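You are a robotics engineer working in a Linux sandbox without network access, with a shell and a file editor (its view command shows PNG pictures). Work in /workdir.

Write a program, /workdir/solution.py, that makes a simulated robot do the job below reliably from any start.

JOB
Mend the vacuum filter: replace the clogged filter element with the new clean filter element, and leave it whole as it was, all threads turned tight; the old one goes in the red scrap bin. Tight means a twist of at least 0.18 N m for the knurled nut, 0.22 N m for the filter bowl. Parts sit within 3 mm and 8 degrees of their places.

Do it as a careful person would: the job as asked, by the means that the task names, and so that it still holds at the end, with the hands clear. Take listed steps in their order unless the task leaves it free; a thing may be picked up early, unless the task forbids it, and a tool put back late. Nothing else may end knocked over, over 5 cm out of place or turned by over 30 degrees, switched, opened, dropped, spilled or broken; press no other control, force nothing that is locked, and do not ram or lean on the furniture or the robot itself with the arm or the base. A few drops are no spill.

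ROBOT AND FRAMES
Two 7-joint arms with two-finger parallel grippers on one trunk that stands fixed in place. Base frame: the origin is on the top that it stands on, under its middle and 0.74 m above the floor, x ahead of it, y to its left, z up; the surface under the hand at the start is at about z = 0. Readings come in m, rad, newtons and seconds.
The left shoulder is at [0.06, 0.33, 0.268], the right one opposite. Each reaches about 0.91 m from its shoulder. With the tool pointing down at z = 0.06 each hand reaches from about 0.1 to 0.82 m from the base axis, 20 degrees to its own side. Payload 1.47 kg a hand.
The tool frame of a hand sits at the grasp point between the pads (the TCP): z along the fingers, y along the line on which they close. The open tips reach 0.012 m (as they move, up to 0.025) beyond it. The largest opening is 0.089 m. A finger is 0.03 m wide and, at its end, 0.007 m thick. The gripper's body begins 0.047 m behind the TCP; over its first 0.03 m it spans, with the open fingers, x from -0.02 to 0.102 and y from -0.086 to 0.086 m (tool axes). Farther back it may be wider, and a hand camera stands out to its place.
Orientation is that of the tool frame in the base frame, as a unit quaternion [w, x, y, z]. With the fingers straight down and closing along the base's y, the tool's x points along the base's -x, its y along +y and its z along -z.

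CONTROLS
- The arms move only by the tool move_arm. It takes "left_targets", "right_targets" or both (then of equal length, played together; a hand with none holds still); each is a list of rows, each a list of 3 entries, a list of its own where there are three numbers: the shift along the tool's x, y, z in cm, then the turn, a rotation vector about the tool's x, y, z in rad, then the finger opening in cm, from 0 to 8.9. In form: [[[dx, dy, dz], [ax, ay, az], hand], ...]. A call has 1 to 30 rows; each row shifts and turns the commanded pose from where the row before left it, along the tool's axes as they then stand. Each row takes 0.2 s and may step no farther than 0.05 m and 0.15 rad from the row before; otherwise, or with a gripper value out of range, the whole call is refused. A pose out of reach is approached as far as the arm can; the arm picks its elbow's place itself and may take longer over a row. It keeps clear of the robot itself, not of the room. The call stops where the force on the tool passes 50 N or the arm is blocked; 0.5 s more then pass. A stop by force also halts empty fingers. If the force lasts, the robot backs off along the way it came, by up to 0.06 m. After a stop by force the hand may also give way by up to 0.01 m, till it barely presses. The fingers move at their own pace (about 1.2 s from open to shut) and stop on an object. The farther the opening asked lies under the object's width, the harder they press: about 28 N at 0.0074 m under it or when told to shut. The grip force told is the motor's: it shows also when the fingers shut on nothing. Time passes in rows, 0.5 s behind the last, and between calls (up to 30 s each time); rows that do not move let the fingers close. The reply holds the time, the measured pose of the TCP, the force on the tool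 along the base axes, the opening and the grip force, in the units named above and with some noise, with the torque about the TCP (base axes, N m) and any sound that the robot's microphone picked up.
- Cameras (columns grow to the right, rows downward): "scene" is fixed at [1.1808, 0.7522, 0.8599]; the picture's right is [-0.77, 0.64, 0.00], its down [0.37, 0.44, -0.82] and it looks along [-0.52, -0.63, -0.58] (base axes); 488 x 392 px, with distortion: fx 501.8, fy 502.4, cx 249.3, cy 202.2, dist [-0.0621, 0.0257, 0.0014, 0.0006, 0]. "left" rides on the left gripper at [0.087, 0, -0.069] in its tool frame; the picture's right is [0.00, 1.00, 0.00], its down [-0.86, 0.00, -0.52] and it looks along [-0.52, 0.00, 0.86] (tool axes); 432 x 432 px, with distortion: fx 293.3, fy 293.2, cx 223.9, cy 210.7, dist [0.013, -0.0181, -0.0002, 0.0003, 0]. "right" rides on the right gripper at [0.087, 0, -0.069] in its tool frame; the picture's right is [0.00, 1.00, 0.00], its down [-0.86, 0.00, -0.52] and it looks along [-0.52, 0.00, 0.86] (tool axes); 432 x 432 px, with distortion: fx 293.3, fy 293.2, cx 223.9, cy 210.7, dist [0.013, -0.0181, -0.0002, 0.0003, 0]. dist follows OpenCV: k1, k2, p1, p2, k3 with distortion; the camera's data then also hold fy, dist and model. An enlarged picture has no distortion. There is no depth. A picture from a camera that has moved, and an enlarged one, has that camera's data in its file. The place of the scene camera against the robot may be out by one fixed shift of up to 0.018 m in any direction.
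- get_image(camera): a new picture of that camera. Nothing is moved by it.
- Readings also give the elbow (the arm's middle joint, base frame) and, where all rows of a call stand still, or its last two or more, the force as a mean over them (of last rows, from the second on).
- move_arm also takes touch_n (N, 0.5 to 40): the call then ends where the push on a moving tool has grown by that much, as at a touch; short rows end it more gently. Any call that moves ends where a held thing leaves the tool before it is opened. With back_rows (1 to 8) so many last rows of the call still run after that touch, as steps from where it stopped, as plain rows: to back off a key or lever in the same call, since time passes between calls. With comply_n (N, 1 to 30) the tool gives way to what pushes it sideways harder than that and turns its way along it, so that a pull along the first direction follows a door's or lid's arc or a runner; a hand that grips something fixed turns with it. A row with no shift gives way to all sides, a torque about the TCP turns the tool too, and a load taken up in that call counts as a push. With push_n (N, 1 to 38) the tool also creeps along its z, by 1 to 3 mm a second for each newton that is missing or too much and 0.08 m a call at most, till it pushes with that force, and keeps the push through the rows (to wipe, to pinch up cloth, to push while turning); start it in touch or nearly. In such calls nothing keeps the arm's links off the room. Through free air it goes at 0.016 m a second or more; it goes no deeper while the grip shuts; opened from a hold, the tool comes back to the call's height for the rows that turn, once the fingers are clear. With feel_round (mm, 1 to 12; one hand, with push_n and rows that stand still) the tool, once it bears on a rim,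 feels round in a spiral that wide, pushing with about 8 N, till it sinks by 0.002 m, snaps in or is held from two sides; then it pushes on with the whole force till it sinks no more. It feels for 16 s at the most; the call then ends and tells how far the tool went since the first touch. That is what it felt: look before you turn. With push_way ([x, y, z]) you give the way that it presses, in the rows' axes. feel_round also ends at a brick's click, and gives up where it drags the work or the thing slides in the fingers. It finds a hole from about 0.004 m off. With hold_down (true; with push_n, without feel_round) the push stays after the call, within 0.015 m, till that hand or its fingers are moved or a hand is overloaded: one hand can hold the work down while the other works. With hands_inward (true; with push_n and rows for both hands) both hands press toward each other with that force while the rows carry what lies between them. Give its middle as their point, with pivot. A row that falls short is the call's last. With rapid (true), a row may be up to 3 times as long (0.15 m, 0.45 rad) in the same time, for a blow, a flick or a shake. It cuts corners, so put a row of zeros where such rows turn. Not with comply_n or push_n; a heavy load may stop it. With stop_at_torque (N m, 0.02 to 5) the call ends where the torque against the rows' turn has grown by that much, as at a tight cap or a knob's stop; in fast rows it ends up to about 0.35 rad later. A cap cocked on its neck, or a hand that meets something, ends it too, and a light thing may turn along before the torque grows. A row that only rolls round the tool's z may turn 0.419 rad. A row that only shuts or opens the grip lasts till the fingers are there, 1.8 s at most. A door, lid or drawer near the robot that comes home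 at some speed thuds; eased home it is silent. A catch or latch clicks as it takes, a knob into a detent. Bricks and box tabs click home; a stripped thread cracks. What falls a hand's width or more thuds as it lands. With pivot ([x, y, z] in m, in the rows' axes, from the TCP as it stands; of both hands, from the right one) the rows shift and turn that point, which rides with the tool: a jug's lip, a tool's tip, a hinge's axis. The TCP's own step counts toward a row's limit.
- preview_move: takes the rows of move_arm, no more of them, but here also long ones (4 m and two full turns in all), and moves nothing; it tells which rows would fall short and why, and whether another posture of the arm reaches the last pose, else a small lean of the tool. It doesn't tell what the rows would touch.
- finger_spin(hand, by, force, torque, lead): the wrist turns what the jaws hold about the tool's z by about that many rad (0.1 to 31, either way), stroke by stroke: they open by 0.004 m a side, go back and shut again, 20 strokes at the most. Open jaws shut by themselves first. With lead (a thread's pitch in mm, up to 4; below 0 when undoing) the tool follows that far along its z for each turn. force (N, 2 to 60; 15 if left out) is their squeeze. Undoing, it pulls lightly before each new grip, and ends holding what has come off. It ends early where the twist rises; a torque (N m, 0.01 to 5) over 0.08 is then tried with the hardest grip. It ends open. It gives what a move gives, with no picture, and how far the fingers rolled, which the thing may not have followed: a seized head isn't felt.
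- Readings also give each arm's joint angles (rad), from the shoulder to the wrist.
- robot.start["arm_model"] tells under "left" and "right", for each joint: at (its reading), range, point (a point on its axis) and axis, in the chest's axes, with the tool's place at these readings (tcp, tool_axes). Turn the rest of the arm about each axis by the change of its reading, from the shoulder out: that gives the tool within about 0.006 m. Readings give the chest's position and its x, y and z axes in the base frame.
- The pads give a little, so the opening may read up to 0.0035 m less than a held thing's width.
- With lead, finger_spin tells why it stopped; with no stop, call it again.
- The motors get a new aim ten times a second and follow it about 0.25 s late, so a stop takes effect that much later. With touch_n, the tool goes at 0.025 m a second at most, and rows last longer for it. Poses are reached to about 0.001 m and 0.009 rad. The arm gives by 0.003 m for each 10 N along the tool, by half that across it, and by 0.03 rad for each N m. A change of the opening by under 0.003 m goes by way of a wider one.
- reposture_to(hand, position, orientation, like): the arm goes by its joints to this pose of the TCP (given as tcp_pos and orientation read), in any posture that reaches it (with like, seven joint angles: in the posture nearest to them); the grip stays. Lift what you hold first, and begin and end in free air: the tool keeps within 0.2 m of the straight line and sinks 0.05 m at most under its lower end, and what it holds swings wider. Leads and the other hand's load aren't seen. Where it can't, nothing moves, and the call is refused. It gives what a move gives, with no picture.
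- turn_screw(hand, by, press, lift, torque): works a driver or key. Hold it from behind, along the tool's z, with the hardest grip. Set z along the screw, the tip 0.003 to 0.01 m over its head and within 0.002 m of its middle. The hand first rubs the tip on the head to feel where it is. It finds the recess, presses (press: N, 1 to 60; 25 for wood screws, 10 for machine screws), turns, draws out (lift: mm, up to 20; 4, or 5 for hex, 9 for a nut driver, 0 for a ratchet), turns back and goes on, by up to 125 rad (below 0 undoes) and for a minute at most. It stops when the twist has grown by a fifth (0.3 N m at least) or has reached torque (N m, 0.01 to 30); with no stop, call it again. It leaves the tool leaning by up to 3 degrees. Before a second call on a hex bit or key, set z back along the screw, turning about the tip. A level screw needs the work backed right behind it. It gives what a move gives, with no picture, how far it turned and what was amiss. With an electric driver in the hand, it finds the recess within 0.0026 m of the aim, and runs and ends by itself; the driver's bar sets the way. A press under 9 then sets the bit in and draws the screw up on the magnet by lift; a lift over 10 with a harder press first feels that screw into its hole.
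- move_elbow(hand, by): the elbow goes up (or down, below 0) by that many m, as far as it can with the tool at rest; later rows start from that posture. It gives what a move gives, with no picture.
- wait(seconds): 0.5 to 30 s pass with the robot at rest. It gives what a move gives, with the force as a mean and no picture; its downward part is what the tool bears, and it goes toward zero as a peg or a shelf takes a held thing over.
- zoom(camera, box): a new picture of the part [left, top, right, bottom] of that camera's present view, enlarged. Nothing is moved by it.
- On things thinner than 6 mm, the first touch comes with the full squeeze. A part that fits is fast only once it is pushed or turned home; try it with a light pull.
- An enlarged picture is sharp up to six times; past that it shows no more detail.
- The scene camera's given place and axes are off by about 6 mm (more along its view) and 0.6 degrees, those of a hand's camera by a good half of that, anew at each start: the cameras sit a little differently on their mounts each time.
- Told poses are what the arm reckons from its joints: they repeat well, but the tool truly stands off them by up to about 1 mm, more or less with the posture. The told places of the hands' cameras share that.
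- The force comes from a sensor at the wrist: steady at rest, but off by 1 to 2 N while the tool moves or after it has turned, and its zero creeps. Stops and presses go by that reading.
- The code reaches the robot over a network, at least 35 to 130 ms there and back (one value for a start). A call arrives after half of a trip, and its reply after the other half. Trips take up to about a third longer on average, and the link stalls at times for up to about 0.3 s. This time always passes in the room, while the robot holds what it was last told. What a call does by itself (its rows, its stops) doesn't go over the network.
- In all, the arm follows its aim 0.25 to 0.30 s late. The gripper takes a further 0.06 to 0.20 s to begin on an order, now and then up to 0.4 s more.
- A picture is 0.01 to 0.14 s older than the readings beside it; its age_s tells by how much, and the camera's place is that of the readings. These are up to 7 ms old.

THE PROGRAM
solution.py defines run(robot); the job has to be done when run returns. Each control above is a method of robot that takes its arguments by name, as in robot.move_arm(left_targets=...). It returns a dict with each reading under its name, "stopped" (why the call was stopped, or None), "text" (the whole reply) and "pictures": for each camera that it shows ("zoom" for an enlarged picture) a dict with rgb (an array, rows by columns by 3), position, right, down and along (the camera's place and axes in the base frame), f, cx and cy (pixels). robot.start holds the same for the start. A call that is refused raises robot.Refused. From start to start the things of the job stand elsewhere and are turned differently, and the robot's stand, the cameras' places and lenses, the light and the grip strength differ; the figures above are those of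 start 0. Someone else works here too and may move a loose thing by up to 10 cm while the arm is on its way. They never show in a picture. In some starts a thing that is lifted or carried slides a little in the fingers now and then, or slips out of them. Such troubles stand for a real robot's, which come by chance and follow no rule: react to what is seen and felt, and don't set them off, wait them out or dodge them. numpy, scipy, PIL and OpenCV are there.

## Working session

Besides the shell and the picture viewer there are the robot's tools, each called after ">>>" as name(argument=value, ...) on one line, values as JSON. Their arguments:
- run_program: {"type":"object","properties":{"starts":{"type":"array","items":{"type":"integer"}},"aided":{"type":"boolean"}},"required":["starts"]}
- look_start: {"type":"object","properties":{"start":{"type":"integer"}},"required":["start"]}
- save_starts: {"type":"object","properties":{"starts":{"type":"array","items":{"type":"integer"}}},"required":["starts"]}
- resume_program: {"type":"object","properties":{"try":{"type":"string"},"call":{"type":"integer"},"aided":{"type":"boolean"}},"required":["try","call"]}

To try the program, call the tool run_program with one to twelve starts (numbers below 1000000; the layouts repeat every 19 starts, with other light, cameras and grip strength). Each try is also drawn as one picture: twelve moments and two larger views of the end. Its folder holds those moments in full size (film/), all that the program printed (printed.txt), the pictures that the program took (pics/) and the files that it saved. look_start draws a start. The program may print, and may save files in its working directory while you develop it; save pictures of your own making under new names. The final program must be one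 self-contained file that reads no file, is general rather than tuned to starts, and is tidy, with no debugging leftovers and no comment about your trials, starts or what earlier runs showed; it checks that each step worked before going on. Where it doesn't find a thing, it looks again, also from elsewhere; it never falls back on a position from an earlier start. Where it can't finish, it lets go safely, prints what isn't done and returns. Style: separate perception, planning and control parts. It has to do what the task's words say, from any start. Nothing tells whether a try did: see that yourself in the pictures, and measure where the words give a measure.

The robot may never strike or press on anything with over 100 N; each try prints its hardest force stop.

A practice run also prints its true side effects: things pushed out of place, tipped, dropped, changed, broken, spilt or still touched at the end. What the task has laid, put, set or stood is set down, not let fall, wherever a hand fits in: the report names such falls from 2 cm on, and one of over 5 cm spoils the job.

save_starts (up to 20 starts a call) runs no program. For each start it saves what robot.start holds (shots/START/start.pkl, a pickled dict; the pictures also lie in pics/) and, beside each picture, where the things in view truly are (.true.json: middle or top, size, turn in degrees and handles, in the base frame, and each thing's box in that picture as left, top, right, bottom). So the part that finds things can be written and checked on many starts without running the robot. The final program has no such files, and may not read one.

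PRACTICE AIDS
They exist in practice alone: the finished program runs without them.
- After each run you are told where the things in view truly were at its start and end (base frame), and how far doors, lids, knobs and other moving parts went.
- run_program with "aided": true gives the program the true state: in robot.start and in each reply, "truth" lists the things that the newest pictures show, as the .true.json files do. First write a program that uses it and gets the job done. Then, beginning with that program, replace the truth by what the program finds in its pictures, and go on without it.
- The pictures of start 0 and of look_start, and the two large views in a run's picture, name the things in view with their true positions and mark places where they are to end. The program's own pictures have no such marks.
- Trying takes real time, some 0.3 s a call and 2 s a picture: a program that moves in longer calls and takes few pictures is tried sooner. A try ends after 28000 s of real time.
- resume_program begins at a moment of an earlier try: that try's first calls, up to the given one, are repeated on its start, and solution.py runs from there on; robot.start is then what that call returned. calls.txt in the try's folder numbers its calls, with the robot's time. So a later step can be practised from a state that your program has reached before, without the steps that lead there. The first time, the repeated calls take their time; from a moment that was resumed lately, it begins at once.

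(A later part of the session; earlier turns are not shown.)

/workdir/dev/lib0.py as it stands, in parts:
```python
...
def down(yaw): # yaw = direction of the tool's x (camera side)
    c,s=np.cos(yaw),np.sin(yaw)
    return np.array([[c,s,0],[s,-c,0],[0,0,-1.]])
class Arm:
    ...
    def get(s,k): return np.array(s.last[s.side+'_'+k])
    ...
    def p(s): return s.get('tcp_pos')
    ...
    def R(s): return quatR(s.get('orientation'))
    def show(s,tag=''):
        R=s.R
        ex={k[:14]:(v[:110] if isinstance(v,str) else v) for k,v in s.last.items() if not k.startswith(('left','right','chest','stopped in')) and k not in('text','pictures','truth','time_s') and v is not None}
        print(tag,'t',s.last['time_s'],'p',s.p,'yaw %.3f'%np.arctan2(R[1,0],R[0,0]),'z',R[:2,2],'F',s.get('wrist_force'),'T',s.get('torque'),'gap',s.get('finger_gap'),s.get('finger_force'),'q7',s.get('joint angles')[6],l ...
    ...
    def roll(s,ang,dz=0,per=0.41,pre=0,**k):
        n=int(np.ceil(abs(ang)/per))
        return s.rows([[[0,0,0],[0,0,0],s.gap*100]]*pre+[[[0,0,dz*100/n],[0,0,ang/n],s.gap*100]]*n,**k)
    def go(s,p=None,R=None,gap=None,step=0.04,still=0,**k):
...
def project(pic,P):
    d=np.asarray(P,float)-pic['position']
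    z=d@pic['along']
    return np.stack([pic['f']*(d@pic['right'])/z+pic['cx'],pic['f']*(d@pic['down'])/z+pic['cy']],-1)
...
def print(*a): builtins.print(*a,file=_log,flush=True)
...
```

```bash
cd /workdir; for d in runs/011_*; do echo $d; awk '{print}' $d/log.txt | sed -E 's/ \{\}//; s/ +/ /g' | awk 'NR<=3{print; next} {s=$0; sub(/^[a-z]+ [0-9.]+ \[[^]]*\]/,"",s); printf "%s%s |", substr($1,1,1), s} END{print ""}' | cut -c1-700; done
```

```text
runs/011_start12
E [ 0.351 -0.197 0. ]
hover 6.2 [0.351, -0.197, 0.028] [ -0. 0. -143.] 0 0.0599 0.1
low 9.1 [0.351, -0.197, 0.028] [ 0. 0. -63.] 0 0.0599 0.2
g [ -0. -0. -33.] 0 0.0339 27.2 |l [ 1. 0. -33.] 0 0.0339 27.6 |c [ 1. -0. -33.] 0 0.0339 27.1 |c [ 1. 0. -33.] 0 0.0339 26.6 |c [ 0. 0. -32.] 0 0.0339 27.4 |c [ 1. 1. -32.] 0 0.0339 26.8 |c [ 0. 0. -33.] 0 0.0339 27.1 |c [ 1. 1. -33.] 0 0.0339 27.3 |d [ 0. 0. -33.] 0 0.0339 27.0 {'stopped': "stopped in row 6 (right hand): the force on the tool changed by as much as was asked; the commanded pose now lies on the row's line, as far along as the tool got", 'stopped in row 6 (right hand)': "the force on the tool changed by as much as was asked; the commanded pose now lies on the row's line, as far along as the tool got"} |
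runs/011_start14
E [ 0.402 -0.211 0. ]
hover 7.1 [0.402, -0.211, 0.028] [ 0. 0. -143.] 0 0.0601 0.1
low 8.5 [0.402, -0.211, 0.028] [ 0. -0. -62.] 0 0.0601 0.0
g [ -0. 0. -32.] 0 0.0331 28.1 |l [ 0. 0. -31.] 0 0.0331 28.1 |c [ -0. 1. -32.] 0 0.0331 27.6 |c [ 0. 1. -32.] 0 0.0331 28.3 |c [ 1. 0. -32.] 0 0.0331 28.2 |c [ 0. 1. -32.] 0 0.0331 27.7 |c [ 0. 1. -32.] 0 0.0331 27.5 |c [ 0. 1. -31.] 0 0.0331 28.3 |d [ 0. 0. -32.] 0 0.0331 28.4 {'stopped': "stopped in row 6 (right hand): the force on the tool changed by as much as was asked; the commanded pose now lies on the row's line, as far along as the tool got", 'stopped in row 6 (right hand)': "the force on the tool changed by as much as was asked; the commanded pose now lies on the row's line, as far along as the tool got"} |
runs/011_start15
E [ 0.204 -0.167 0. ]
hover 6.3 [0.204, -0.167, 0.028] [ -0. 0. -142.] 0 0.0599 0.1
low 7.5 [0.204, -0.167, 0.028] [ -0. 0. -62.] 0 0.0599 0.0
g [ -0. 1. -31.] 0 0.0332 27.3 |l [ 0. 0. -31.] 0 0.0332 27.4 |c [ -0. 0. -32.] 0 0.0332 28.0 |c [ -1. 0. -31.] 0 0.0332 27.5 |c [ 0. 1. -32.] 0 0.0332 27.6 |c [ 0. 0. -32.] 0 0.0332 28.0 |c [ 0. 1. -32.] 0 0.0332 27.6 |c [ -0. 1. -31.] 0 0.0327 27.9 |d [ 0. 1. -32.] 0 0.0327 27.7 {'stopped': "stopped in row 6 (right hand): the force on the tool changed by as much as was asked; the commanded pose now lies on the row's line, as far along as the tool got", 'stopped in row 6 (right hand)': "the force on the tool changed by as much as was asked; the commanded pose now lies on the row's line, as far along as the tool got"} |
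runs/011_start17
E [ 0.392 -0.205 0. ]
hover 6.3 [0.392, -0.205, 0.028] [ 1. 1. -142.] 0 0.0599 0.0
low 9.1 [0.392, -0.205, 0.028] [ -0. 0. -62.] 0 0.0599 0.1
g [ 0. 1. -32.] 0 0.0336 27.9 |l [ 0. 1. -32.] 0 0.0336 27.9 |c [ 0. 1. -31.] 0 0.0336 27.7 |c [ 0. 1. -32.] 0 0.0336 27.8 |c [ 0. 0. -32.] 0 0.0336 27.9 |c [ 0. 1. -32.] 0 0.0336 27.9 |c [ -0. 1. -32.] 0 0.0336 27.8 |c [ 1. 1. -32.] 0 0.0336 28.3 |d [ -0. 0. -32.] 0 0.0336 28.0 {'stopped': "stopped in row 6 (right hand): the force on the tool changed by as much as was asked; the commanded pose now lies on the row's line, as far along as the tool got", 'stopped in row 6 (right hand)': "the force on the tool changed by as much as was asked; the commanded pose now lies on the row's line, as far along as the tool got"} |
runs/011_start23
E [ 0.244 -0.21 0. ]
hover 8.2 [0.244, -0.21, 0.028] [ 0. 1. -142.] 0 0.06 0.2
low 10.4 [0.244, -0.21, 0.028] [ -0. -0. -62.] 0 0.06 0.0
g [ 0. 0. -32.] 0 0.0336 28.2 |l [ 0. 1. -32.] 0 0.0336 27.8 |c [ 0. 0. -31.] 0 0.0336 27.7 |c [ 0. 1. -32.] 0 0.0336 28.4 |c [ 0. 1. -32.] 0 0.0336 27.4 |c [ -1. 0. -32.] 0 0.0336 28.2 |c [ -1. 0. -32.] 0 0.0336 27.8 |c [ -0. 0. -32.] 0 0.0336 27.8 |d [ 0. 1. -32.] 0 0.0336 27.8 {'stopped': "stopped in row 6 (right hand): the force on the tool changed by as much as was asked; the commanded pose now lies on the row's line, as far along as the tool got", 'stopped in row 6 (right hand)': "the force on the tool changed by as much as was asked; the commanded pose now lies on the row's line, as far along as the tool got"} |
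runs/011_start31
E [ 0.351 -0.197 0. ]
hover 5.7 [0.351, -0.197, 0.028] [ 0. 1. -142.] 0 0.06 0.1
low 8.6 [0.269, -0.164, 0.028] [-82. 32. -62.] 0 0.06 0.0
g [ -0. 0. -32.] 0 0.0336 28.1 |l [ -1. 1. -32.] 0 0.0336 27.9 |c [ -0. 1. -32.] 0 0.0336 27.8 |c [ 0. 1. -32.] 0 0.0336 28.0 |c [ -1. 0. -32.] 0 0.0336 27.3 |c [ 0. 1. -32.] 0 0.0336 28.1 |c [ -0. 1. -32.] 0 0.0336 28.0 |c [ -0. 1. -32.] 0 0.0336 28.0 |d [ 1. 1. -32.] 0 0.0336 27.4 {'stopped': "stopped in row 6 (right hand): the force on the tool changed by as much as was asked; the commanded pose now lies on the row's line, as far along as the tool got", 'stopped in row 6 (right hand)': "the force on the tool changed by as much as was asked; the commanded pose now lies on the row's line, as far along as the tool got"} |
runs/011_start33
E [ 0.402 -0.211 0. ]
hover 6.8 [0.402, -0.211, 0.028] [ -0. 0. -142.] 0 0.0601 0.0
low 9.6 [0.402, -0.211, 0.028] [ -0. -0. -62.] 0 0.0601 0.0
g [ -0. 0. -32.] 0 0.0331 28.5 |l [ 1. -0. -32.] 0 0.0331 27.8 |c [ 0. -1. -32.] 0 0.0331 28.1 |c [ -0. -1. -32.] 0 0.0331 28.0 |c [ 0. -0. -32.] 0 0.0331 27.9 |c [ 0. 0. -32.] 0 0.0331 27.9 |c [ -0. 0. -32.] 0 0.0331 27.8 |c [ 0. -0. -32.] 0 0.0331 28.4 |d [ 0. -0. -32.] 0 0.0331 27.7 {'stopped': "stopped in row 6 (right hand): the force on the tool changed by as much as was asked; the commanded pose now lies on the row's line, as far along as the tool got", 'stopped in row 6 (right hand)': "the force on the tool changed by as much as was asked; the commanded pose now lies on the row's line, as far along as the tool got"} |
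runs/011_start34
E [ 0.204 -0.167 0. ]
hover 6.6 [0.204, -0.167, 0.028] [ 0. 1. -142.] 0 0.06 0.0
low 9.5 [0.204, -0.167, 0.028] [ 0. 0. -62.] 0 0.06 0.0
g [ -1. -0. -32.] 0 0.0332 28.2 |l [ 0. 1. -33.] 0 0.0332 27.8 |c [ -1. 0. -32.] 0 0.0332 27.9 |c [ -0. 0. -32.] 0 0.0332 27.5 |c [ -0. 0. -32.] 0 0.0332 27.8 |c [ 0. 0. -33.] 0 0.0332 27.9 |c [ -0. -0. -33.] 0 0.0332 28.2 |c [ 0. -0. -32.] 0 0.0332 27.8 |d [ -1. 0. -32.] 0 0.0332 28.0 {'stopped': "stopped in row 6 (right hand): the force on the tool changed by as much as was asked; the commanded pose now lies on the row's line, as far along as the tool got", 'stopped in row 6 (right hand)': "the force on the tool changed by as much as was asked; the commanded pose now lies on the row's line, as far along as the tool got"} |
runs/011_start36
E [ 0.392 -0.205 0. ]
hover 6.4 [0.392, -0.205, 0.028] [ 0. -0. -142.] 0 0.06 0.1
low 9.4 [0.392, -0.205, 0.028] [ 0. -0. -62.] 0 0.06 0.1
g [ -0. -0. -32.] 0 0.0336 28.3 |l [ -0. 0. -32.] 0 0.0336 28.1 |c [ -0. -0. -32.] 0 0.0336 28.2 |c [ 0. -0. -32.] 0 0.0336 27.6 |c [ 0. 0. -32.] 0 0.0336 27.8 |c [ -0. 0. -32.] 0 0.0336 27.4 |c [ 0. -0. -32.] 0 0.0336 27.5 |c [ 0. 0. -32.] 0 0.0336 27.4 |d [ -0. 0. -32.] 0 0.0336 28.2 {'stopped': "stopped in row 6 (right hand): the force on the tool changed by as much as was asked; the commanded pose now lies on the row's line, as far along as the tool got", 'stopped in row 6 (right hand)': "the force on the tool changed by as much as was asked; the commanded pose now lies on the row's line, as far along as the tool got"} |
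runs/011_start4
E [ 0.244 -0.21 0. ]
hover 6.2 [0.244, -0.21, 0.028] [ 0. 0. -141.] 0 0.0598 0.0
low 9.0 [0.244, -0.21, 0.028] [ 0. 0. -63.] 0 0.0598 0.1
g [ 0. 1. -32.] 0 0.0336 27.8 |l [ 0. 1. -32.] 0 0.0336 27.6 |c [ -0. 0. -32.] 0 0.0336 27.8 |c [ -0. 0. -32.] 0 0.0336 28.1 |c [ 0. -0. -32.] 0 0.0336 28.1 |c [ -0. 1. -33.] 0 0.0336 27.8 |c [ 0. -0. -32.] 0 0.0336 28.6 |c [ 0. 1. -32.] 0 0.0336 27.9 |d [ 0. -0. -32.] 0 0.0336 27.8 {'stopped': "stopped in row 6 (right hand): the force on the tool changed by as much as was asked; the commanded pose now lies on the row's line, as far along as the tool got", 'stopped in row 6 (right hand)': "the force on the tool changed by as much as was asked; the commanded pose now lies on the row's line, as far along as the tool got"} |
runs/011_start42
E [ 0.244 -0.21 0. ]
hover 6.6 [0.244, -0.21, 0.028] [ 0. 1. -141.] 0 0.06 0.1
low 9.7 [0.244, -0.21, 0.028] [ 0. 1. -62.] 0 0.06 0.1
g [ 0. -0. -33.] 0 0.0336 28.3 |l [ 0. -0. -33.] 0 0.0336 27.9 |c [ -0. -1. -33.] 0 0.0336 27.4 |c [ -0. -1. -33.] 0 0.0336 27.9 |c [ -0. -0. -33.] 0 0.0336 27.9 |c [ -1. -0. -33.] 0 0.0336 28.0 |c [ -0. -1. -34.] 0 0.0336 27.9 |c [ -1. -1. -33.] 0 0.0336 27.5 |d [ -1. -1. -33.] 0 0.0336 28.1 {'stopped': "stopped in row 6 (right hand): the force on the tool changed by as much as was asked; the commanded pose now lies on the row's line, as far along as the tool got", 'stopped in row 6 (right hand)': "the force on the tool changed by as much as was asked; the commanded pose now lies on the row's line, as far along as the tool got"} |
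runs/011_start50
E [ 0.351 -0.197 0. ]
hover 5.9 [0.351, -0.197, 0.028] [ 1. 1. -142.] 0 0.06 0.0
low 9.0 [0.351, -0.197, 0.028] [ 0. -0. -62.] 0 0.06 0.1
g [ -0. -0. -33.] 0 0.034 27.6 |l [ -0. 1. -32.] 0 0.034 28.5 |c [ 0. 0. -33.] 0 0.034 28.1 |c [ -0. 1. -32.] 0 0.034 27.9 |c [ -0. -0. -32.] 0 0.034 27.5 |c [ -0. -0. -32.] 0 0.034 27.8 |c [ 1. 1. -32.] 0 0.034 27.4 |c [ -0. -0. -33.] 0 0.034 28.1 |d [ -0. 0. -33.] 0 0.034 28.1 {'stopped': "stopped in row 6 (right hand): the force on the tool changed by as much as was asked; the commanded pose now lies on the row's line, as far along as the tool got", 'stopped in row 6 (right hand)': "the force on the tool changed by as much as was asked; the commanded pose now lies on the row's line, as far along as the tool got"} |
```

```bash
cd /workdir; cat dev/lib0.py - > solution.py <<'E'
SH={'left':np.array([0.06,0.33]),'right':np.array([0.06,-0.33])}
def az(a,p): d=np.array(p[:2])-SH[a.side]; return np.arctan2(d[1],d[0])
def yaw(a):
    q=a.get('joint angles')[6]*(1 if a.side=='left' else -1)
    y=np.arctan2(a.cR[1,0],a.cR[0,0]); g=az(a,a.p)+q
    return g+(y-g+np.pi)%(2*np.pi)-np.pi
def turn(a,rho):
    d=yaw(a)-(az(a,a.p)+rho)
    if abs(d)>0.01: a.roll(d)
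def goto(a,p,rho,gap=None):
    y1=az(a,p)+rho; y0=yaw(a); p0=a.cp
    n=int(abs(y1-y0)//3)+1
    for i in range(1,n+1): a.go(p0+(np.array(p)-p0)*i/n,down(y0+(y1-y0)*i/n),gap=gap)
    if np.linalg.norm(a.p-a.cp)>0.003: print('short',a.last['text'][-400:]); a.cp=a.p; a.cR=a.R
D=[]
def shot(a,tag,P=None,rad=None):
    if P is None: r=a.r.get_image(camera=a.side); pic=r['pictures'][a.side]
    else:
        p0=a.r.start['pictures'][a.side]; R=a.R
        pic=dict(p0,position=a.p+R@[0.087,0,-0.069],right=R[:,1],down=R@[-0.856,0,-0.517],along=R@[-0.517,0,0.856])
        u=project(pic,P); h=min(215,rad*pic['f']/((np.array(P)-pic['position'])@pic['along'])); u=np.clip(u,h,431-h)
        r=a.r.zoom(camera=a.side,box=[int(u[0]-h),int(u[1]-h),int(u[0]+h),int(u[1]+h)]); pic=r['pictures']['zoom']
    D.append(dict(tag=tag,side=a.side,pic=pic,p=a.p,R=a.R,gap=a.get('finger_gap'),q=a.get('joint angles'),truth=r['truth']))
    for t in r['truth']:
        if 'centre' in t: T[t['name']]=np.array(t['centre'])*[1,1,0]
T={}
def run(robot):
    a=Arm(robot,'right'); l=Arm(robot,'left')
    for t in robot.start['truth']:
        if 'centre' in t: T[t['name']]=np.array(t['centre'])*[1,1,0]
    for h,s in((l,1),(a,-1)):
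        shot(h,'start')
        sg=np.sign(yaw(h)-az(h,h.p))
        goto(h,[0.32,0.25*s,0.44],sg*2.36)
        for k in range(4):
            turn(h,sg*(2.36-k*1.571)); shot(h,'home')
        h.show()
    F=T['filter bowl']
    goto(l,[0.3,0.42,0.44],0)
    goto(a,F+0.4*Z,-2.36)
    for k in range(4):
        turn(a,-2.36+k*1.571); shot(a,'over')
    a.show()
    goto(a,F+0.16*Z,2.1)
    for k in range(3):
        turn(a,2.1-k*2.1); shot(a,'filter',F+0.11*Z,0.04); a.show()
    shot(a,'filterfull')
    E=T['clean filter element']
    goto(a,F+0.3*Z,-1); goto(a,E+0.3*Z,-1)
    a.go(E+0.19*Z); a.show(); shot(a,'elemfull'); E=T['clean filter element']; shot(a,'elem',E+0.04*Z,0.05)
    pickle.dump(dict(D=D,start=robot.start),open('data.pkl','wb'))
E
```

```text
(no output)
```

>>> run_program(starts=[19,20,21,22,24,25,26,27,28,29,30,32], aided=true)

```text
start 19: the program ran to its end; ended at 34 s after 39 calls; force stops 0; side effects: none; picture: runs/012_start19/film.png
truly, at the start (base frame, m): clean filter element middle [0.459, -0.031, 0.028], turned 105.0 degrees; baffle cap middle [0.58, -0.04, 0.1], turned 180.0 degrees; knurled nut middle [0.58, -0.04, 0.114], turned 180.0 degrees; filter bowl middle [0.58, -0.04, 0.088], turned 180.0 degrees; clogged filter element middle [0.58, -0.04, 0.07], turned -180.0 degrees; red scrap bin top [0.705, 0.075, 0.003], turned 162.0 degrees; leaflet middle [0.621, -0.278, 0.133], turned -173.0 degrees; red scrap bin middle [0.709, 0.088, 0.038], turned 162.0 degrees
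truly, at the end (base frame, m): clean filter element middle [0.459, -0.031, 0.028], turned 105.0 degrees; baffle cap middle [0.58, -0.04, 0.1], turned 180.0 degrees; knurled nut middle [0.58, -0.04, 0.114], turned 180.0 degrees; filter bowl middle [0.58, -0.04, 0.088], turned 180.0 degrees; clogged filter element middle [0.58, -0.04, 0.07], turned -180.0 degrees; red scrap bin top [0.705, 0.075, 0.003], turned 162.0 degrees; leaflet middle [0.621, -0.278, 0.133], turned -173.0 degrees; red scrap bin middle [0.709, 0.088, 0.038], turned 162.0 degrees

start 20: the program ran to its end; ended at 37 s after 40 calls; force stops 0; side effects: none; picture: runs/012_start20/film.png
truly, at the start (base frame, m): clean filter element middle [0.527, 0.042, 0.028], turned -81.0 degrees; baffle cap middle [0.58, -0.04, 0.1], turned 180.0 degrees; knurled nut middle [0.58, -0.04, 0.114], turned 180.0 degrees; filter bowl middle [0.58, -0.04, 0.088], turned 180.0 degrees; clogged filter element middle [0.58, -0.04, 0.07], turned -180.0 degrees; red scrap bin top [0.726, -0.014, 0.003], turned -163.0 degrees
truly, at the end (base frame, m): clean filter element middle [0.527, 0.042, 0.028], turned -81.0 degrees; baffle cap middle [0.58, -0.04, 0.1], turned 180.0 degrees; knurled nut middle [0.58, -0.04, 0.114], turned 180.0 degrees; filter bowl middle [0.58, -0.04, 0.088], turned 180.0 degrees; clogged filter element middle [0.58, -0.04, 0.07], turned -180.0 degrees; red scrap bin top [0.726, -0.014, 0.003], turned -163.0 degrees; red scrap bin middle [0.722, -0.002, 0.038], turned -163.0 degrees; leaflet middle [0.691, -0.272, 0.133], turned -162.0 degrees

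start 21: the program ran to its end; ended at 39 s after 40 calls; force stops 0; side effects: none; picture: runs/012_start21/film.png
truly, at the start (base frame, m): clean filter element middle [0.191, -0.025, 0.028], turned 159.0 degrees; baffle cap middle [0.29, 0.18, 0.1], turned -90.0 degrees; knurled nut middle [0.29, 0.18, 0.114], turned -90.0 degrees; filter bowl middle [0.29, 0.18, 0.088], turned -90.0 degrees; clogged filter element middle [0.29, 0.18, 0.07], turned -90.0 degrees; red scrap bin top [0.301, 0.442, 0.003], turned -91.0 degrees; red scrap bin middle [0.288, 0.443, 0.038], turned -91.0 degrees; leaflet middle [0.561, 0.057, 0.133], turned -95.0 degrees
truly, at the end (base frame, m): clean filter element middle [0.191, -0.025, 0.028], turned 159.0 degrees; baffle cap middle [0.29, 0.18, 0.1], turned -90.0 degrees; knurled nut middle [0.29, 0.18, 0.114], turned -90.0 degrees; filter bowl middle [0.29, 0.18, 0.088], turned -90.0 degrees; clogged filter element middle [0.29, 0.18, 0.07], turned -90.0 degrees; red scrap bin top [0.301, 0.442, 0.003], turned -91.0 degrees; leaflet middle [0.561, 0.057, 0.133], turned -95.0 degrees; red scrap bin middle [0.288, 0.443, 0.038], turned -91.0 degrees

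start 22: the program ran to its end; ended at 33 s after 39 calls; force stops 0; side effects: none; picture: runs/012_start22/film.png
truly, at the start (base frame, m): clean filter element middle [0.163, -0.254, 0.028], turned -131.0 degrees; baffle cap middle [0.29, -0.07, 0.1], turned -90.0 degrees; knurled nut middle [0.29, -0.07, 0.114], turned -90.0 degrees; filter bowl middle [0.29, -0.07, 0.088], turned -90.0 degrees; clogged filter element middle [0.29, -0.07, 0.07], turned -90.0 degrees; red scrap bin top [0.238, 0.216, 0.003], turned -117.0 degrees; leaflet middle [0.546, 0.027, 0.133], turned -109.0 degrees; red scrap bin middle [0.227, 0.222, 0.038], turned -117.0 degrees
truly, at the end (base frame, m): clean filter element middle [0.163, -0.254, 0.028], turned -131.0 degrees; baffle cap middle [0.29, -0.07, 0.1], turned -90.0 degrees; knurled nut middle [0.29, -0.07, 0.114], turned -90.0 degrees; filter bowl middle [0.29, -0.07, 0.088], turned -90.0 degrees; clogged filter element middle [0.29, -0.07, 0.07], turned -90.0 degrees; red scrap bin top [0.238, 0.216, 0.003], turned -117.0 degrees

start 24: the program ran to its end; ended at 37 s after 39 calls; force stops 0; side effects: none; picture: runs/012_start24/film.png
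truly, at the start (base frame, m): clean filter element middle [0.519, -0.107, 0.028], turned 29.0 degrees; baffle cap middle [0.39, -0.07, 0.1], turned -90.0 degrees; knurled nut middle [0.39, -0.07, 0.114], turned -90.0 degrees; filter bowl middle [0.39, -0.07, 0.088], turned -90.0 degrees; clogged filter element middle [0.39, -0.07, 0.07], turned -90.0 degrees; red scrap bin top [0.239, 0.077, 0.003], turned -62.0 degrees; red scrap bin middle [0.227, 0.071, 0.038], turned -62.0 degrees; leaflet middle [0.679, 0.005, 0.133], turned -83.0 degrees
truly, at the end (base frame, m): clean filter element middle [0.519, -0.107, 0.028], turned 29.0 degrees; baffle cap middle [0.39, -0.07, 0.1], turned -90.0 degrees; knurled nut middle [0.39, -0.07, 0.114], turned -90.0 degrees; filter bowl middle [0.39, -0.07, 0.088], turned -90.0 degrees; clogged filter element middle [0.39, -0.07, 0.07], turned -90.0 degrees; red scrap bin top [0.239, 0.077, 0.003], turned -62.0 degrees; leaflet middle [0.679, 0.005, 0.133], turned -83.0 degrees; red scrap bin middle [0.227, 0.071, 0.038], turned -62.0 degrees

start 25: the program ran to its end; ended at 33 s after 39 calls; force stops 0; side effects: none; picture: runs/012_start25/film.png
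truly, at the start (base frame, m): clean filter element middle [0.441, 0.005, 0.028], turned 81.0 degrees; baffle cap middle [0.58, -0.04, 0.1], turned 180.0 degrees; knurled nut middle [0.58, -0.04, 0.114], turned 180.0 degrees; filter bowl middle [0.58, -0.04, 0.088], turned 180.0 degrees; clogged filter element middle [0.58, -0.04, 0.07], turned -180.0 degrees
truly, at the end (base frame, m): clean filter element middle [0.441, 0.005, 0.028], turned 81.0 degrees; baffle cap middle [0.58, -0.04, 0.1], turned 180.0 degrees; knurled nut middle [0.58, -0.04, 0.114], turned 180.0 degrees; filter bowl middle [0.58, -0.04, 0.088], turned 180.0 degrees; clogged filter element middle [0.58, -0.04, 0.07], turned -180.0 degrees; leaflet middle [0.703, -0.243, 0.133], turned 171.0 degrees; red scrap bin middle [0.803, 0.01, 0.038], turned -149.0 degrees

start 26: the program ran to its end; ended at 39 s after 40 calls; force stops 0; side effects: none; picture: runs/012_start26/film.png
truly, at the start (base frame, m): clean filter element middle [0.031, -0.082, 0.028], turned 27.0 degrees; baffle cap middle [0.14, 0.08, 0.1], turned -90.0 degrees; knurled nut middle [0.14, 0.08, 0.114], turned -90.0 degrees; filter bowl middle [0.14, 0.08, 0.088], turned -90.0 degrees; clogged filter element middle [0.14, 0.08, 0.07], turned -90.0 degrees; leaflet middle [0.39, 0.2, 0.133], turned -96.0 degrees
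truly, at the end (base frame, m): clean filter element middle [0.031, -0.082, 0.028], turned 27.0 degrees; red scrap bin middle [0.008, 0.199, 0.038], turned -82.0 degrees; leaflet middle [0.39, 0.2, 0.133], turned -96.0 degrees

start 27: the program ran to its end; ended at 35 s after 39 calls; force stops 0; side effects: none; picture: runs/012_start27/film.png
truly, at the start (base frame, m): clean filter element middle [0.192, -0.132, 0.028], turned -73.0 degrees; baffle cap middle [0.24, -0.02, 0.1], turned -90.0 degrees; knurled nut middle [0.24, -0.02, 0.114], turned -90.0 degrees; filter bowl middle [0.24, -0.02, 0.088], turned -90.0 degrees; clogged filter element middle [0.24, -0.02, 0.07], turned -90.0 degrees; leaflet middle [0.471, -0.116, 0.133], turned -88.0 degrees; red scrap bin middle [0.224, 0.169, 0.038], turned -112.0 degrees
truly, at the end (base frame, m): clean filter element middle [0.192, -0.132, 0.028], turned -73.0 degrees; baffle cap middle [0.24, -0.02, 0.1], turned -90.0 degrees; knurled nut middle [0.24, -0.02, 0.114], turned -90.0 degrees; filter bowl middle [0.24, -0.02, 0.088], turned -90.0 degrees; clogged filter element middle [0.24, -0.02, 0.07], turned -90.0 degrees; red scrap bin top [0.236, 0.164, 0.003], turned -112.0 degrees; leaflet middle [0.471, -0.116, 0.133], turned -88.0 degrees; red scrap bin middle [0.224, 0.169, 0.038], turned -112.0 degrees

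start 28: the program ran to its end; ended at 33 s after 39 calls; force stops 0; side effects: none; picture: runs/012_start28/film.png
truly, at the start (base frame, m): clean filter element middle [0.12, -0.118, 0.028], turned 5.0 degrees; baffle cap middle [0.226, -0.042, 0.1], turned -135.0 degrees; knurled nut middle [0.226, -0.042, 0.114], turned -135.0 degrees; filter bowl middle [0.226, -0.042, 0.088], turned -135.0 degrees; clogged filter element middle [0.226, -0.042, 0.07], turned -135.0 degrees; red scrap bin top [0.353, 0.044, 0.003], turned -174.0 degrees; leaflet middle [0.393, -0.265, 0.133], turned -143.0 degrees; red scrap bin middle [0.351, 0.057, 0.038], turned -174.0 degrees
truly, at the end (base frame, m): clean filter element middle [0.12, -0.118, 0.028], turned 5.0 degrees; baffle cap middle [0.226, -0.042, 0.1], turned -135.0 degrees; knurled nut middle [0.226, -0.042, 0.114], turned -135.0 degrees; filter bowl middle [0.226, -0.042, 0.088], turned -135.0 degrees; clogged filter element middle [0.226, -0.042, 0.07], turned -135.0 degrees; red scrap bin top [0.353, 0.044, 0.003], turned -174.0 degrees; leaflet middle [0.393, -0.265, 0.133], turned -143.0 degrees; red scrap bin middle [0.351, 0.057, 0.038], turned -174.0 degrees

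start 29: the program ran to its end; ended at 37 s after 39 calls; force stops 0; side effects: none; picture: runs/012_start29/film.png
truly, at the start (base frame, m): clean filter element middle [0.24, -0.178, 0.028], turned 14.0 degrees; baffle cap middle [0.29, -0.07, 0.1], turned -90.0 degrees; knurled nut middle [0.29, -0.07, 0.114], turned -90.0 degrees; filter bowl middle [0.29, -0.07, 0.088], turned -90.0 degrees; clogged filter element middle [0.29, -0.07, 0.07], turned -90.0 degrees; red scrap bin top [0.228, 0.152, 0.003], turned -90.0 degrees; leaflet middle [0.52, -0.075, 0.133], turned -108.0 degrees; red scrap bin middle [0.215, 0.152, 0.038], turned -90.0 degrees
truly, at the end (base frame, m): clean filter element middle [0.24, -0.178, 0.028], turned 14.0 degrees; baffle cap middle [0.29, -0.07, 0.1], turned -90.0 degrees; knurled nut middle [0.29, -0.07, 0.114], turned -90.0 degrees; filter bowl middle [0.29, -0.07, 0.088], turned -90.0 degrees; clogged filter element middle [0.29, -0.07, 0.07], turned -90.0 degrees; red scrap bin top [0.228, 0.152, 0.003], turned -90.0 degrees; leaflet middle [0.52, -0.075, 0.133], turned -108.0 degrees; red scrap bin middle [0.215, 0.152, 0.038], turned -90.0 degrees

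start 30: the program ran to its end; ended at 35 s after 39 calls; force stops 0; side effects: none; picture: runs/012_start30/film.png
truly, at the start (base frame, m): clean filter element middle [0.1, -0.097, 0.028], turned -174.0 degrees; baffle cap middle [0.297, 0.028, 0.1], turned -135.0 degrees; knurled nut middle [0.297, 0.028, 0.114], turned -135.0 degrees; filter bowl middle [0.297, 0.028, 0.088], turned -135.0 degrees; clogged filter element middle [0.297, 0.028, 0.07], turned -135.0 degrees; red scrap bin top [0.432, 0.267, 0.003], turned -164.0 degrees; leaflet middle [0.445, -0.168, 0.133], turned -115.0 degrees; red scrap bin middle [0.428, 0.28, 0.038], turned -164.0 degrees
truly, at the end (base frame, m): clean filter element middle [0.1, -0.097, 0.028], turned -174.0 degrees; baffle cap middle [0.297, 0.028, 0.1], turned -135.0 degrees; knurled nut middle [0.297, 0.028, 0.114], turned -135.0 degrees; filter bowl middle [0.297, 0.028, 0.088], turned -135.0 degrees; clogged filter element middle [0.297, 0.028, 0.07], turned -135.0 degrees; red scrap bin top [0.432, 0.267, 0.003], turned -164.0 degrees; leaflet middle [0.445, -0.168, 0.133], turned -115.0 degrees

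start 32: the program ran to its end; ended at 33 s after 39 calls; force stops 0; side effects: none; picture: runs/012_start32/film.png
truly, at the start (base frame, m): clean filter element middle [0.471, -0.062, 0.028], turned -112.0 degrees; baffle cap middle [0.58, -0.04, 0.1], turned 180.0 degrees; knurled nut middle [0.58, -0.04, 0.114], turned 180.0 degrees; filter bowl middle [0.58, -0.04, 0.088], turned 180.0 degrees; clogged filter element middle [0.58, -0.04, 0.07], turned -180.0 degrees; leaflet middle [0.538, -0.303, 0.133], turned -174.0 degrees
truly, at the end (base frame, m): clean filter element middle [0.471, -0.062, 0.028], turned -112.0 degrees; baffle cap middle [0.58, -0.04, 0.1], turned 180.0 degrees; knurled nut middle [0.58, -0.04, 0.114], turned 180.0 degrees; filter bowl middle [0.58, -0.04, 0.088], turned 180.0 degrees; clogged filter element middle [0.58, -0.04, 0.07], turned -180.0 degrees; leaflet middle [0.538, -0.303, 0.133], turned -174.0 degrees; red scrap bin middle [0.744, 0.066, 0.038], turned -159.0 degrees
```

>>> run_program(starts=[35,37,4,12,14,15,17,9,16], aided=true)

```text
start 35: the program ran to its end; ended at 34 s after 40 calls; force stops 0; side effects: none; picture: runs/013_start35/film.png
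truly, at the start (base frame, m): clean filter element middle [0.481, -0.087, 0.028], turned 172.0 degrees; baffle cap middle [0.58, -0.04, 0.1], turned 180.0 degrees; knurled nut middle [0.58, -0.04, 0.114], turned 180.0 degrees; filter bowl middle [0.58, -0.04, 0.088], turned 180.0 degrees; clogged filter element middle [0.58, -0.04, 0.07], turned -180.0 degrees; red scrap bin top [0.751, 0.065, 0.003], turned -159.0 degrees; leaflet middle [0.636, -0.286, 0.133], turned -164.0 degrees
truly, at the end (base frame, m): clean filter element middle [0.481, -0.087, 0.028], turned 172.0 degrees; baffle cap middle [0.58, -0.04, 0.1], turned 180.0 degrees; knurled nut middle [0.58, -0.04, 0.114], turned 180.0 degrees; filter bowl middle [0.58, -0.04, 0.088], turned 180.0 degrees; clogged filter element middle [0.58, -0.04, 0.07], turned -180.0 degrees; red scrap bin top [0.751, 0.065, 0.003], turned -159.0 degrees; leaflet middle [0.636, -0.286, 0.133], turned -164.0 degrees; red scrap bin middle [0.746, 0.077, 0.038], turned -159.0 degrees

start 37: the program ran to its end; ended at 34 s after 39 calls; force stops 0; side effects: none; picture: runs/013_start37/film.png
truly, at the start (base frame, m): clean filter element middle [0.47, -0.062, 0.028], turned -159.0 degrees; baffle cap middle [0.58, -0.04, 0.1], turned 180.0 degrees; knurled nut middle [0.58, -0.04, 0.114], turned 180.0 degrees; filter bowl middle [0.58, -0.04, 0.088], turned 180.0 degrees; clogged filter element middle [0.58, -0.04, 0.07], turned -180.0 degrees; red scrap bin top [0.861, 0.05, 0.003], turned 163.0 degrees; leaflet middle [0.629, -0.257, 0.133], turned -169.0 degrees
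truly, at the end (base frame, m): clean filter element middle [0.47, -0.062, 0.028], turned -159.0 degrees; baffle cap middle [0.58, -0.04, 0.1], turned 180.0 degrees; knurled nut middle [0.58, -0.04, 0.114], turned 180.0 degrees; filter bowl middle [0.58, -0.04, 0.088], turned 180.0 degrees; clogged filter element middle [0.58, -0.04, 0.07], turned -180.0 degrees; red scrap bin top [0.861, 0.05, 0.003], turned 163.0 degrees; leaflet middle [0.629, -0.257, 0.133], turned -169.0 degrees; red scrap bin middle [0.865, 0.063, 0.038], turned 163.0 degrees

start 4: the program ran to its end; ended at 34 s after 39 calls; force stops 0; side effects: none; picture: runs/013_start4/film.png
truly, at the start (base frame, m): clean filter element middle [0.244, -0.21, 0.028], turned -163.0 degrees; baffle cap middle [0.29, 0.03, 0.1], turned -90.0 degrees; knurled nut middle [0.29, 0.03, 0.114], turned -90.0 degrees; filter bowl middle [0.29, 0.03, 0.088], turned -90.0 degrees; clogged filter element middle [0.29, 0.03, 0.07], turned -90.0 degrees; leaflet middle [0.522, 0.07, 0.133], turned -100.0 degrees; red scrap bin middle [0.192, 0.195, 0.038], turned -99.0 degrees
truly, at the end (base frame, m): clean filter element middle [0.244, -0.21, 0.028], turned -163.0 degrees; baffle cap middle [0.29, 0.03, 0.1], turned -90.0 degrees; knurled nut middle [0.29, 0.03, 0.114], turned -90.0 degrees; filter bowl middle [0.29, 0.03, 0.088], turned -90.0 degrees; clogged filter element middle [0.29, 0.03, 0.07], turned -90.0 degrees; red scrap bin top [0.205, 0.193, 0.003], turned -99.0 degrees; leaflet middle [0.522, 0.07, 0.133], turned -100.0 degrees; red scrap bin middle [0.192, 0.195, 0.038], turned -99.0 degrees

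start 12: the program ran to its end; ended at 34 s after 39 calls; force stops 0; side effects: none; picture: runs/013_start12/film.png
truly, at the start (base frame, m): clean filter element middle [0.351, -0.197, 0.028], turned 36.0 degrees; baffle cap middle [0.39, 0.03, 0.1], turned -90.0 degrees; knurled nut middle [0.39, 0.03, 0.114], turned -90.0 degrees; filter bowl middle [0.39, 0.03, 0.088], turned -90.0 degrees; clogged filter element middle [0.39, 0.03, 0.07], turned -90.0 degrees; red scrap bin top [0.263, 0.193, 0.003], turned -128.0 degrees; red scrap bin middle [0.253, 0.201, 0.038], turned -128.0 degrees; leaflet middle [0.698, 0.007, 0.133], turned -87.0 degrees
truly, at the end (base frame, m): clean filter element middle [0.351, -0.197, 0.028], turned 36.0 degrees; baffle cap middle [0.39, 0.03, 0.1], turned -90.0 degrees; knurled nut middle [0.39, 0.03, 0.114], turned -90.0 degrees; filter bowl middle [0.39, 0.03, 0.088], turned -90.0 degrees; clogged filter element middle [0.39, 0.03, 0.07], turned -90.0 degrees; red scrap bin top [0.263, 0.193, 0.003], turned -128.0 degrees; leaflet middle [0.698, 0.007, 0.133], turned -87.0 degrees; red scrap bin middle [0.253, 0.201, 0.038], turned -128.0 degrees

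start 14: the program ran to its end; ended at 35 s after 39 calls; force stops 0; side effects: none; picture: runs/013_start14/film.png
truly, at the start (base frame, m): clean filter element middle [0.402, -0.211, 0.028], turned 16.0 degrees; baffle cap middle [0.39, -0.07, 0.1], turned -90.0 degrees; knurled nut middle [0.39, -0.07, 0.114], turned -90.0 degrees; filter bowl middle [0.39, -0.07, 0.088], turned -90.0 degrees; clogged filter element middle [0.39, -0.07, 0.07], turned -90.0 degrees; red scrap bin top [0.268, 0.176, 0.003], turned -93.0 degrees; red scrap bin middle [0.255, 0.177, 0.038], turned -93.0 degrees; leaflet middle [0.594, -0.022, 0.133], turned -94.0 degrees
truly, at the end (base frame, m): clean filter element middle [0.402, -0.211, 0.028], turned 16.0 degrees; baffle cap middle [0.39, -0.07, 0.1], turned -90.0 degrees; knurled nut middle [0.39, -0.07, 0.114], turned -90.0 degrees; filter bowl middle [0.39, -0.07, 0.088], turned -90.0 degrees; clogged filter element middle [0.39, -0.07, 0.07], turned -90.0 degrees; red scrap bin top [0.268, 0.176, 0.003], turned -93.0 degrees; leaflet middle [0.594, -0.022, 0.133], turned -94.0 degrees; red scrap bin middle [0.255, 0.177, 0.038], turned -93.0 degrees

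start 15: the program ran to its end; ended at 34 s after 39 calls; force stops 0; side effects: none; picture: runs/013_start15/film.png
truly, at the start (base frame, m): clean filter element middle [0.204, -0.167, 0.028], turned 8.0 degrees; baffle cap middle [0.24, -0.02, 0.1], turned -90.0 degrees; knurled nut middle [0.24, -0.02, 0.114], turned -90.0 degrees; filter bowl middle [0.24, -0.02, 0.088], turned -90.0 degrees; clogged filter element middle [0.24, -0.02, 0.07], turned -90.0 degrees; leaflet middle [0.537, 0.0, 0.133], turned -98.0 degrees; red scrap bin middle [0.173, 0.17, 0.038], turned -87.0 degrees
truly, at the end (base frame, m): clean filter element middle [0.204, -0.167, 0.028], turned 8.0 degrees; baffle cap middle [0.24, -0.02, 0.1], turned -90.0 degrees; knurled nut middle [0.24, -0.02, 0.114], turned -90.0 degrees; filter bowl middle [0.24, -0.02, 0.088], turned -90.0 degrees; clogged filter element middle [0.24, -0.02, 0.07], turned -90.0 degrees; red scrap bin top [0.186, 0.17, 0.003], turned -87.0 degrees; red scrap bin middle [0.173, 0.17, 0.038], turned -87.0 degrees; leaflet middle [0.537, 0.0, 0.133], turned -98.0 degrees

start 17: the program ran to its end; ended at 33 s after 39 calls; force stops 0; side effects: none; picture: runs/013_start17/film.png
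truly, at the start (base frame, m): clean filter element middle [0.392, -0.205, 0.028], turned 96.0 degrees; baffle cap middle [0.39, -0.07, 0.1], turned -90.0 degrees; knurled nut middle [0.39, -0.07, 0.114], turned -90.0 degrees; filter bowl middle [0.39, -0.07, 0.088], turned -90.0 degrees; clogged filter element middle [0.39, -0.07, 0.07], turned -90.0 degrees; red scrap bin top [0.33, 0.196, 0.003], turned -56.0 degrees; red scrap bin middle [0.319, 0.189, 0.038], turned -56.0 degrees; leaflet middle [0.676, -0.112, 0.133], turned -99.0 degrees
truly, at the end (base frame, m): clean filter element middle [0.392, -0.205, 0.028], turned 96.0 degrees; baffle cap middle [0.39, -0.07, 0.1], turned -90.0 degrees; knurled nut middle [0.39, -0.07, 0.114], turned -90.0 degrees; filter bowl middle [0.39, -0.07, 0.088], turned -90.0 degrees; clogged filter element middle [0.39, -0.07, 0.07], turned -90.0 degrees; red scrap bin top [0.33, 0.196, 0.003], turned -56.0 degrees; leaflet middle [0.676, -0.112, 0.133], turned -99.0 degrees; red scrap bin middle [0.319, 0.189, 0.038], turned -56.0 degrees

start 9: the program ran to its end; ended at 35 s after 39 calls; force stops 0; side effects: none; picture: runs/013_start9/film.png
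truly, at the start (base frame, m): clean filter element middle [0.12, -0.118, 0.028], turned 5.0 degrees; baffle cap middle [0.226, -0.042, 0.1], turned -135.0 degrees; knurled nut middle [0.226, -0.042, 0.114], turned -135.0 degrees; filter bowl middle [0.226, -0.042, 0.088], turned -135.0 degrees; clogged filter element middle [0.226, -0.042, 0.07], turned -135.0 degrees; red scrap bin top [0.353, 0.044, 0.003], turned -174.0 degrees; leaflet middle [0.393, -0.265, 0.133], turned -143.0 degrees; red scrap bin middle [0.351, 0.057, 0.038], turned -174.0 degrees
truly, at the end (base frame, m): clean filter element middle [0.12, -0.118, 0.028], turned 5.0 degrees; baffle cap middle [0.226, -0.042, 0.1], turned -135.0 degrees; knurled nut middle [0.226, -0.042, 0.114], turned -135.0 degrees; filter bowl middle [0.226, -0.042, 0.088], turned -135.0 degrees; clogged filter element middle [0.226, -0.042, 0.07], turned -135.0 degrees; red scrap bin top [0.353, 0.044, 0.003], turned -174.0 degrees; leaflet middle [0.393, -0.265, 0.133], turned -143.0 degrees; red scrap bin middle [0.351, 0.057, 0.038], turned -174.0 degrees

start 16: the program ran to its end; ended at 34 s after 40 calls; force stops 0; side effects: none; picture: runs/013_start16/film.png
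truly, at the start (base frame, m): clean filter element middle [0.481, -0.087, 0.028], turned 172.0 degrees; baffle cap middle [0.58, -0.04, 0.1], turned 180.0 degrees; knurled nut middle [0.58, -0.04, 0.114], turned 180.0 degrees; filter bowl middle [0.58, -0.04, 0.088], turned 180.0 degrees; clogged filter element middle [0.58, -0.04, 0.07], turned -180.0 degrees; leaflet middle [0.636, -0.286, 0.133], turned -164.0 degrees
truly, at the end (base frame, m): clean filter element middle [0.481, -0.087, 0.028], turned 172.0 degrees; baffle cap middle [0.58, -0.04, 0.1], turned 180.0 degrees; knurled nut middle [0.58, -0.04, 0.114], turned 180.0 degrees; filter bowl middle [0.58, -0.04, 0.088], turned 180.0 degrees; clogged filter element middle [0.58, -0.04, 0.07], turned -180.0 degrees; leaflet middle [0.636, -0.286, 0.133], turned -164.0 degrees; red scrap bin middle [0.746, 0.077, 0.038], turned -159.0 degrees
```

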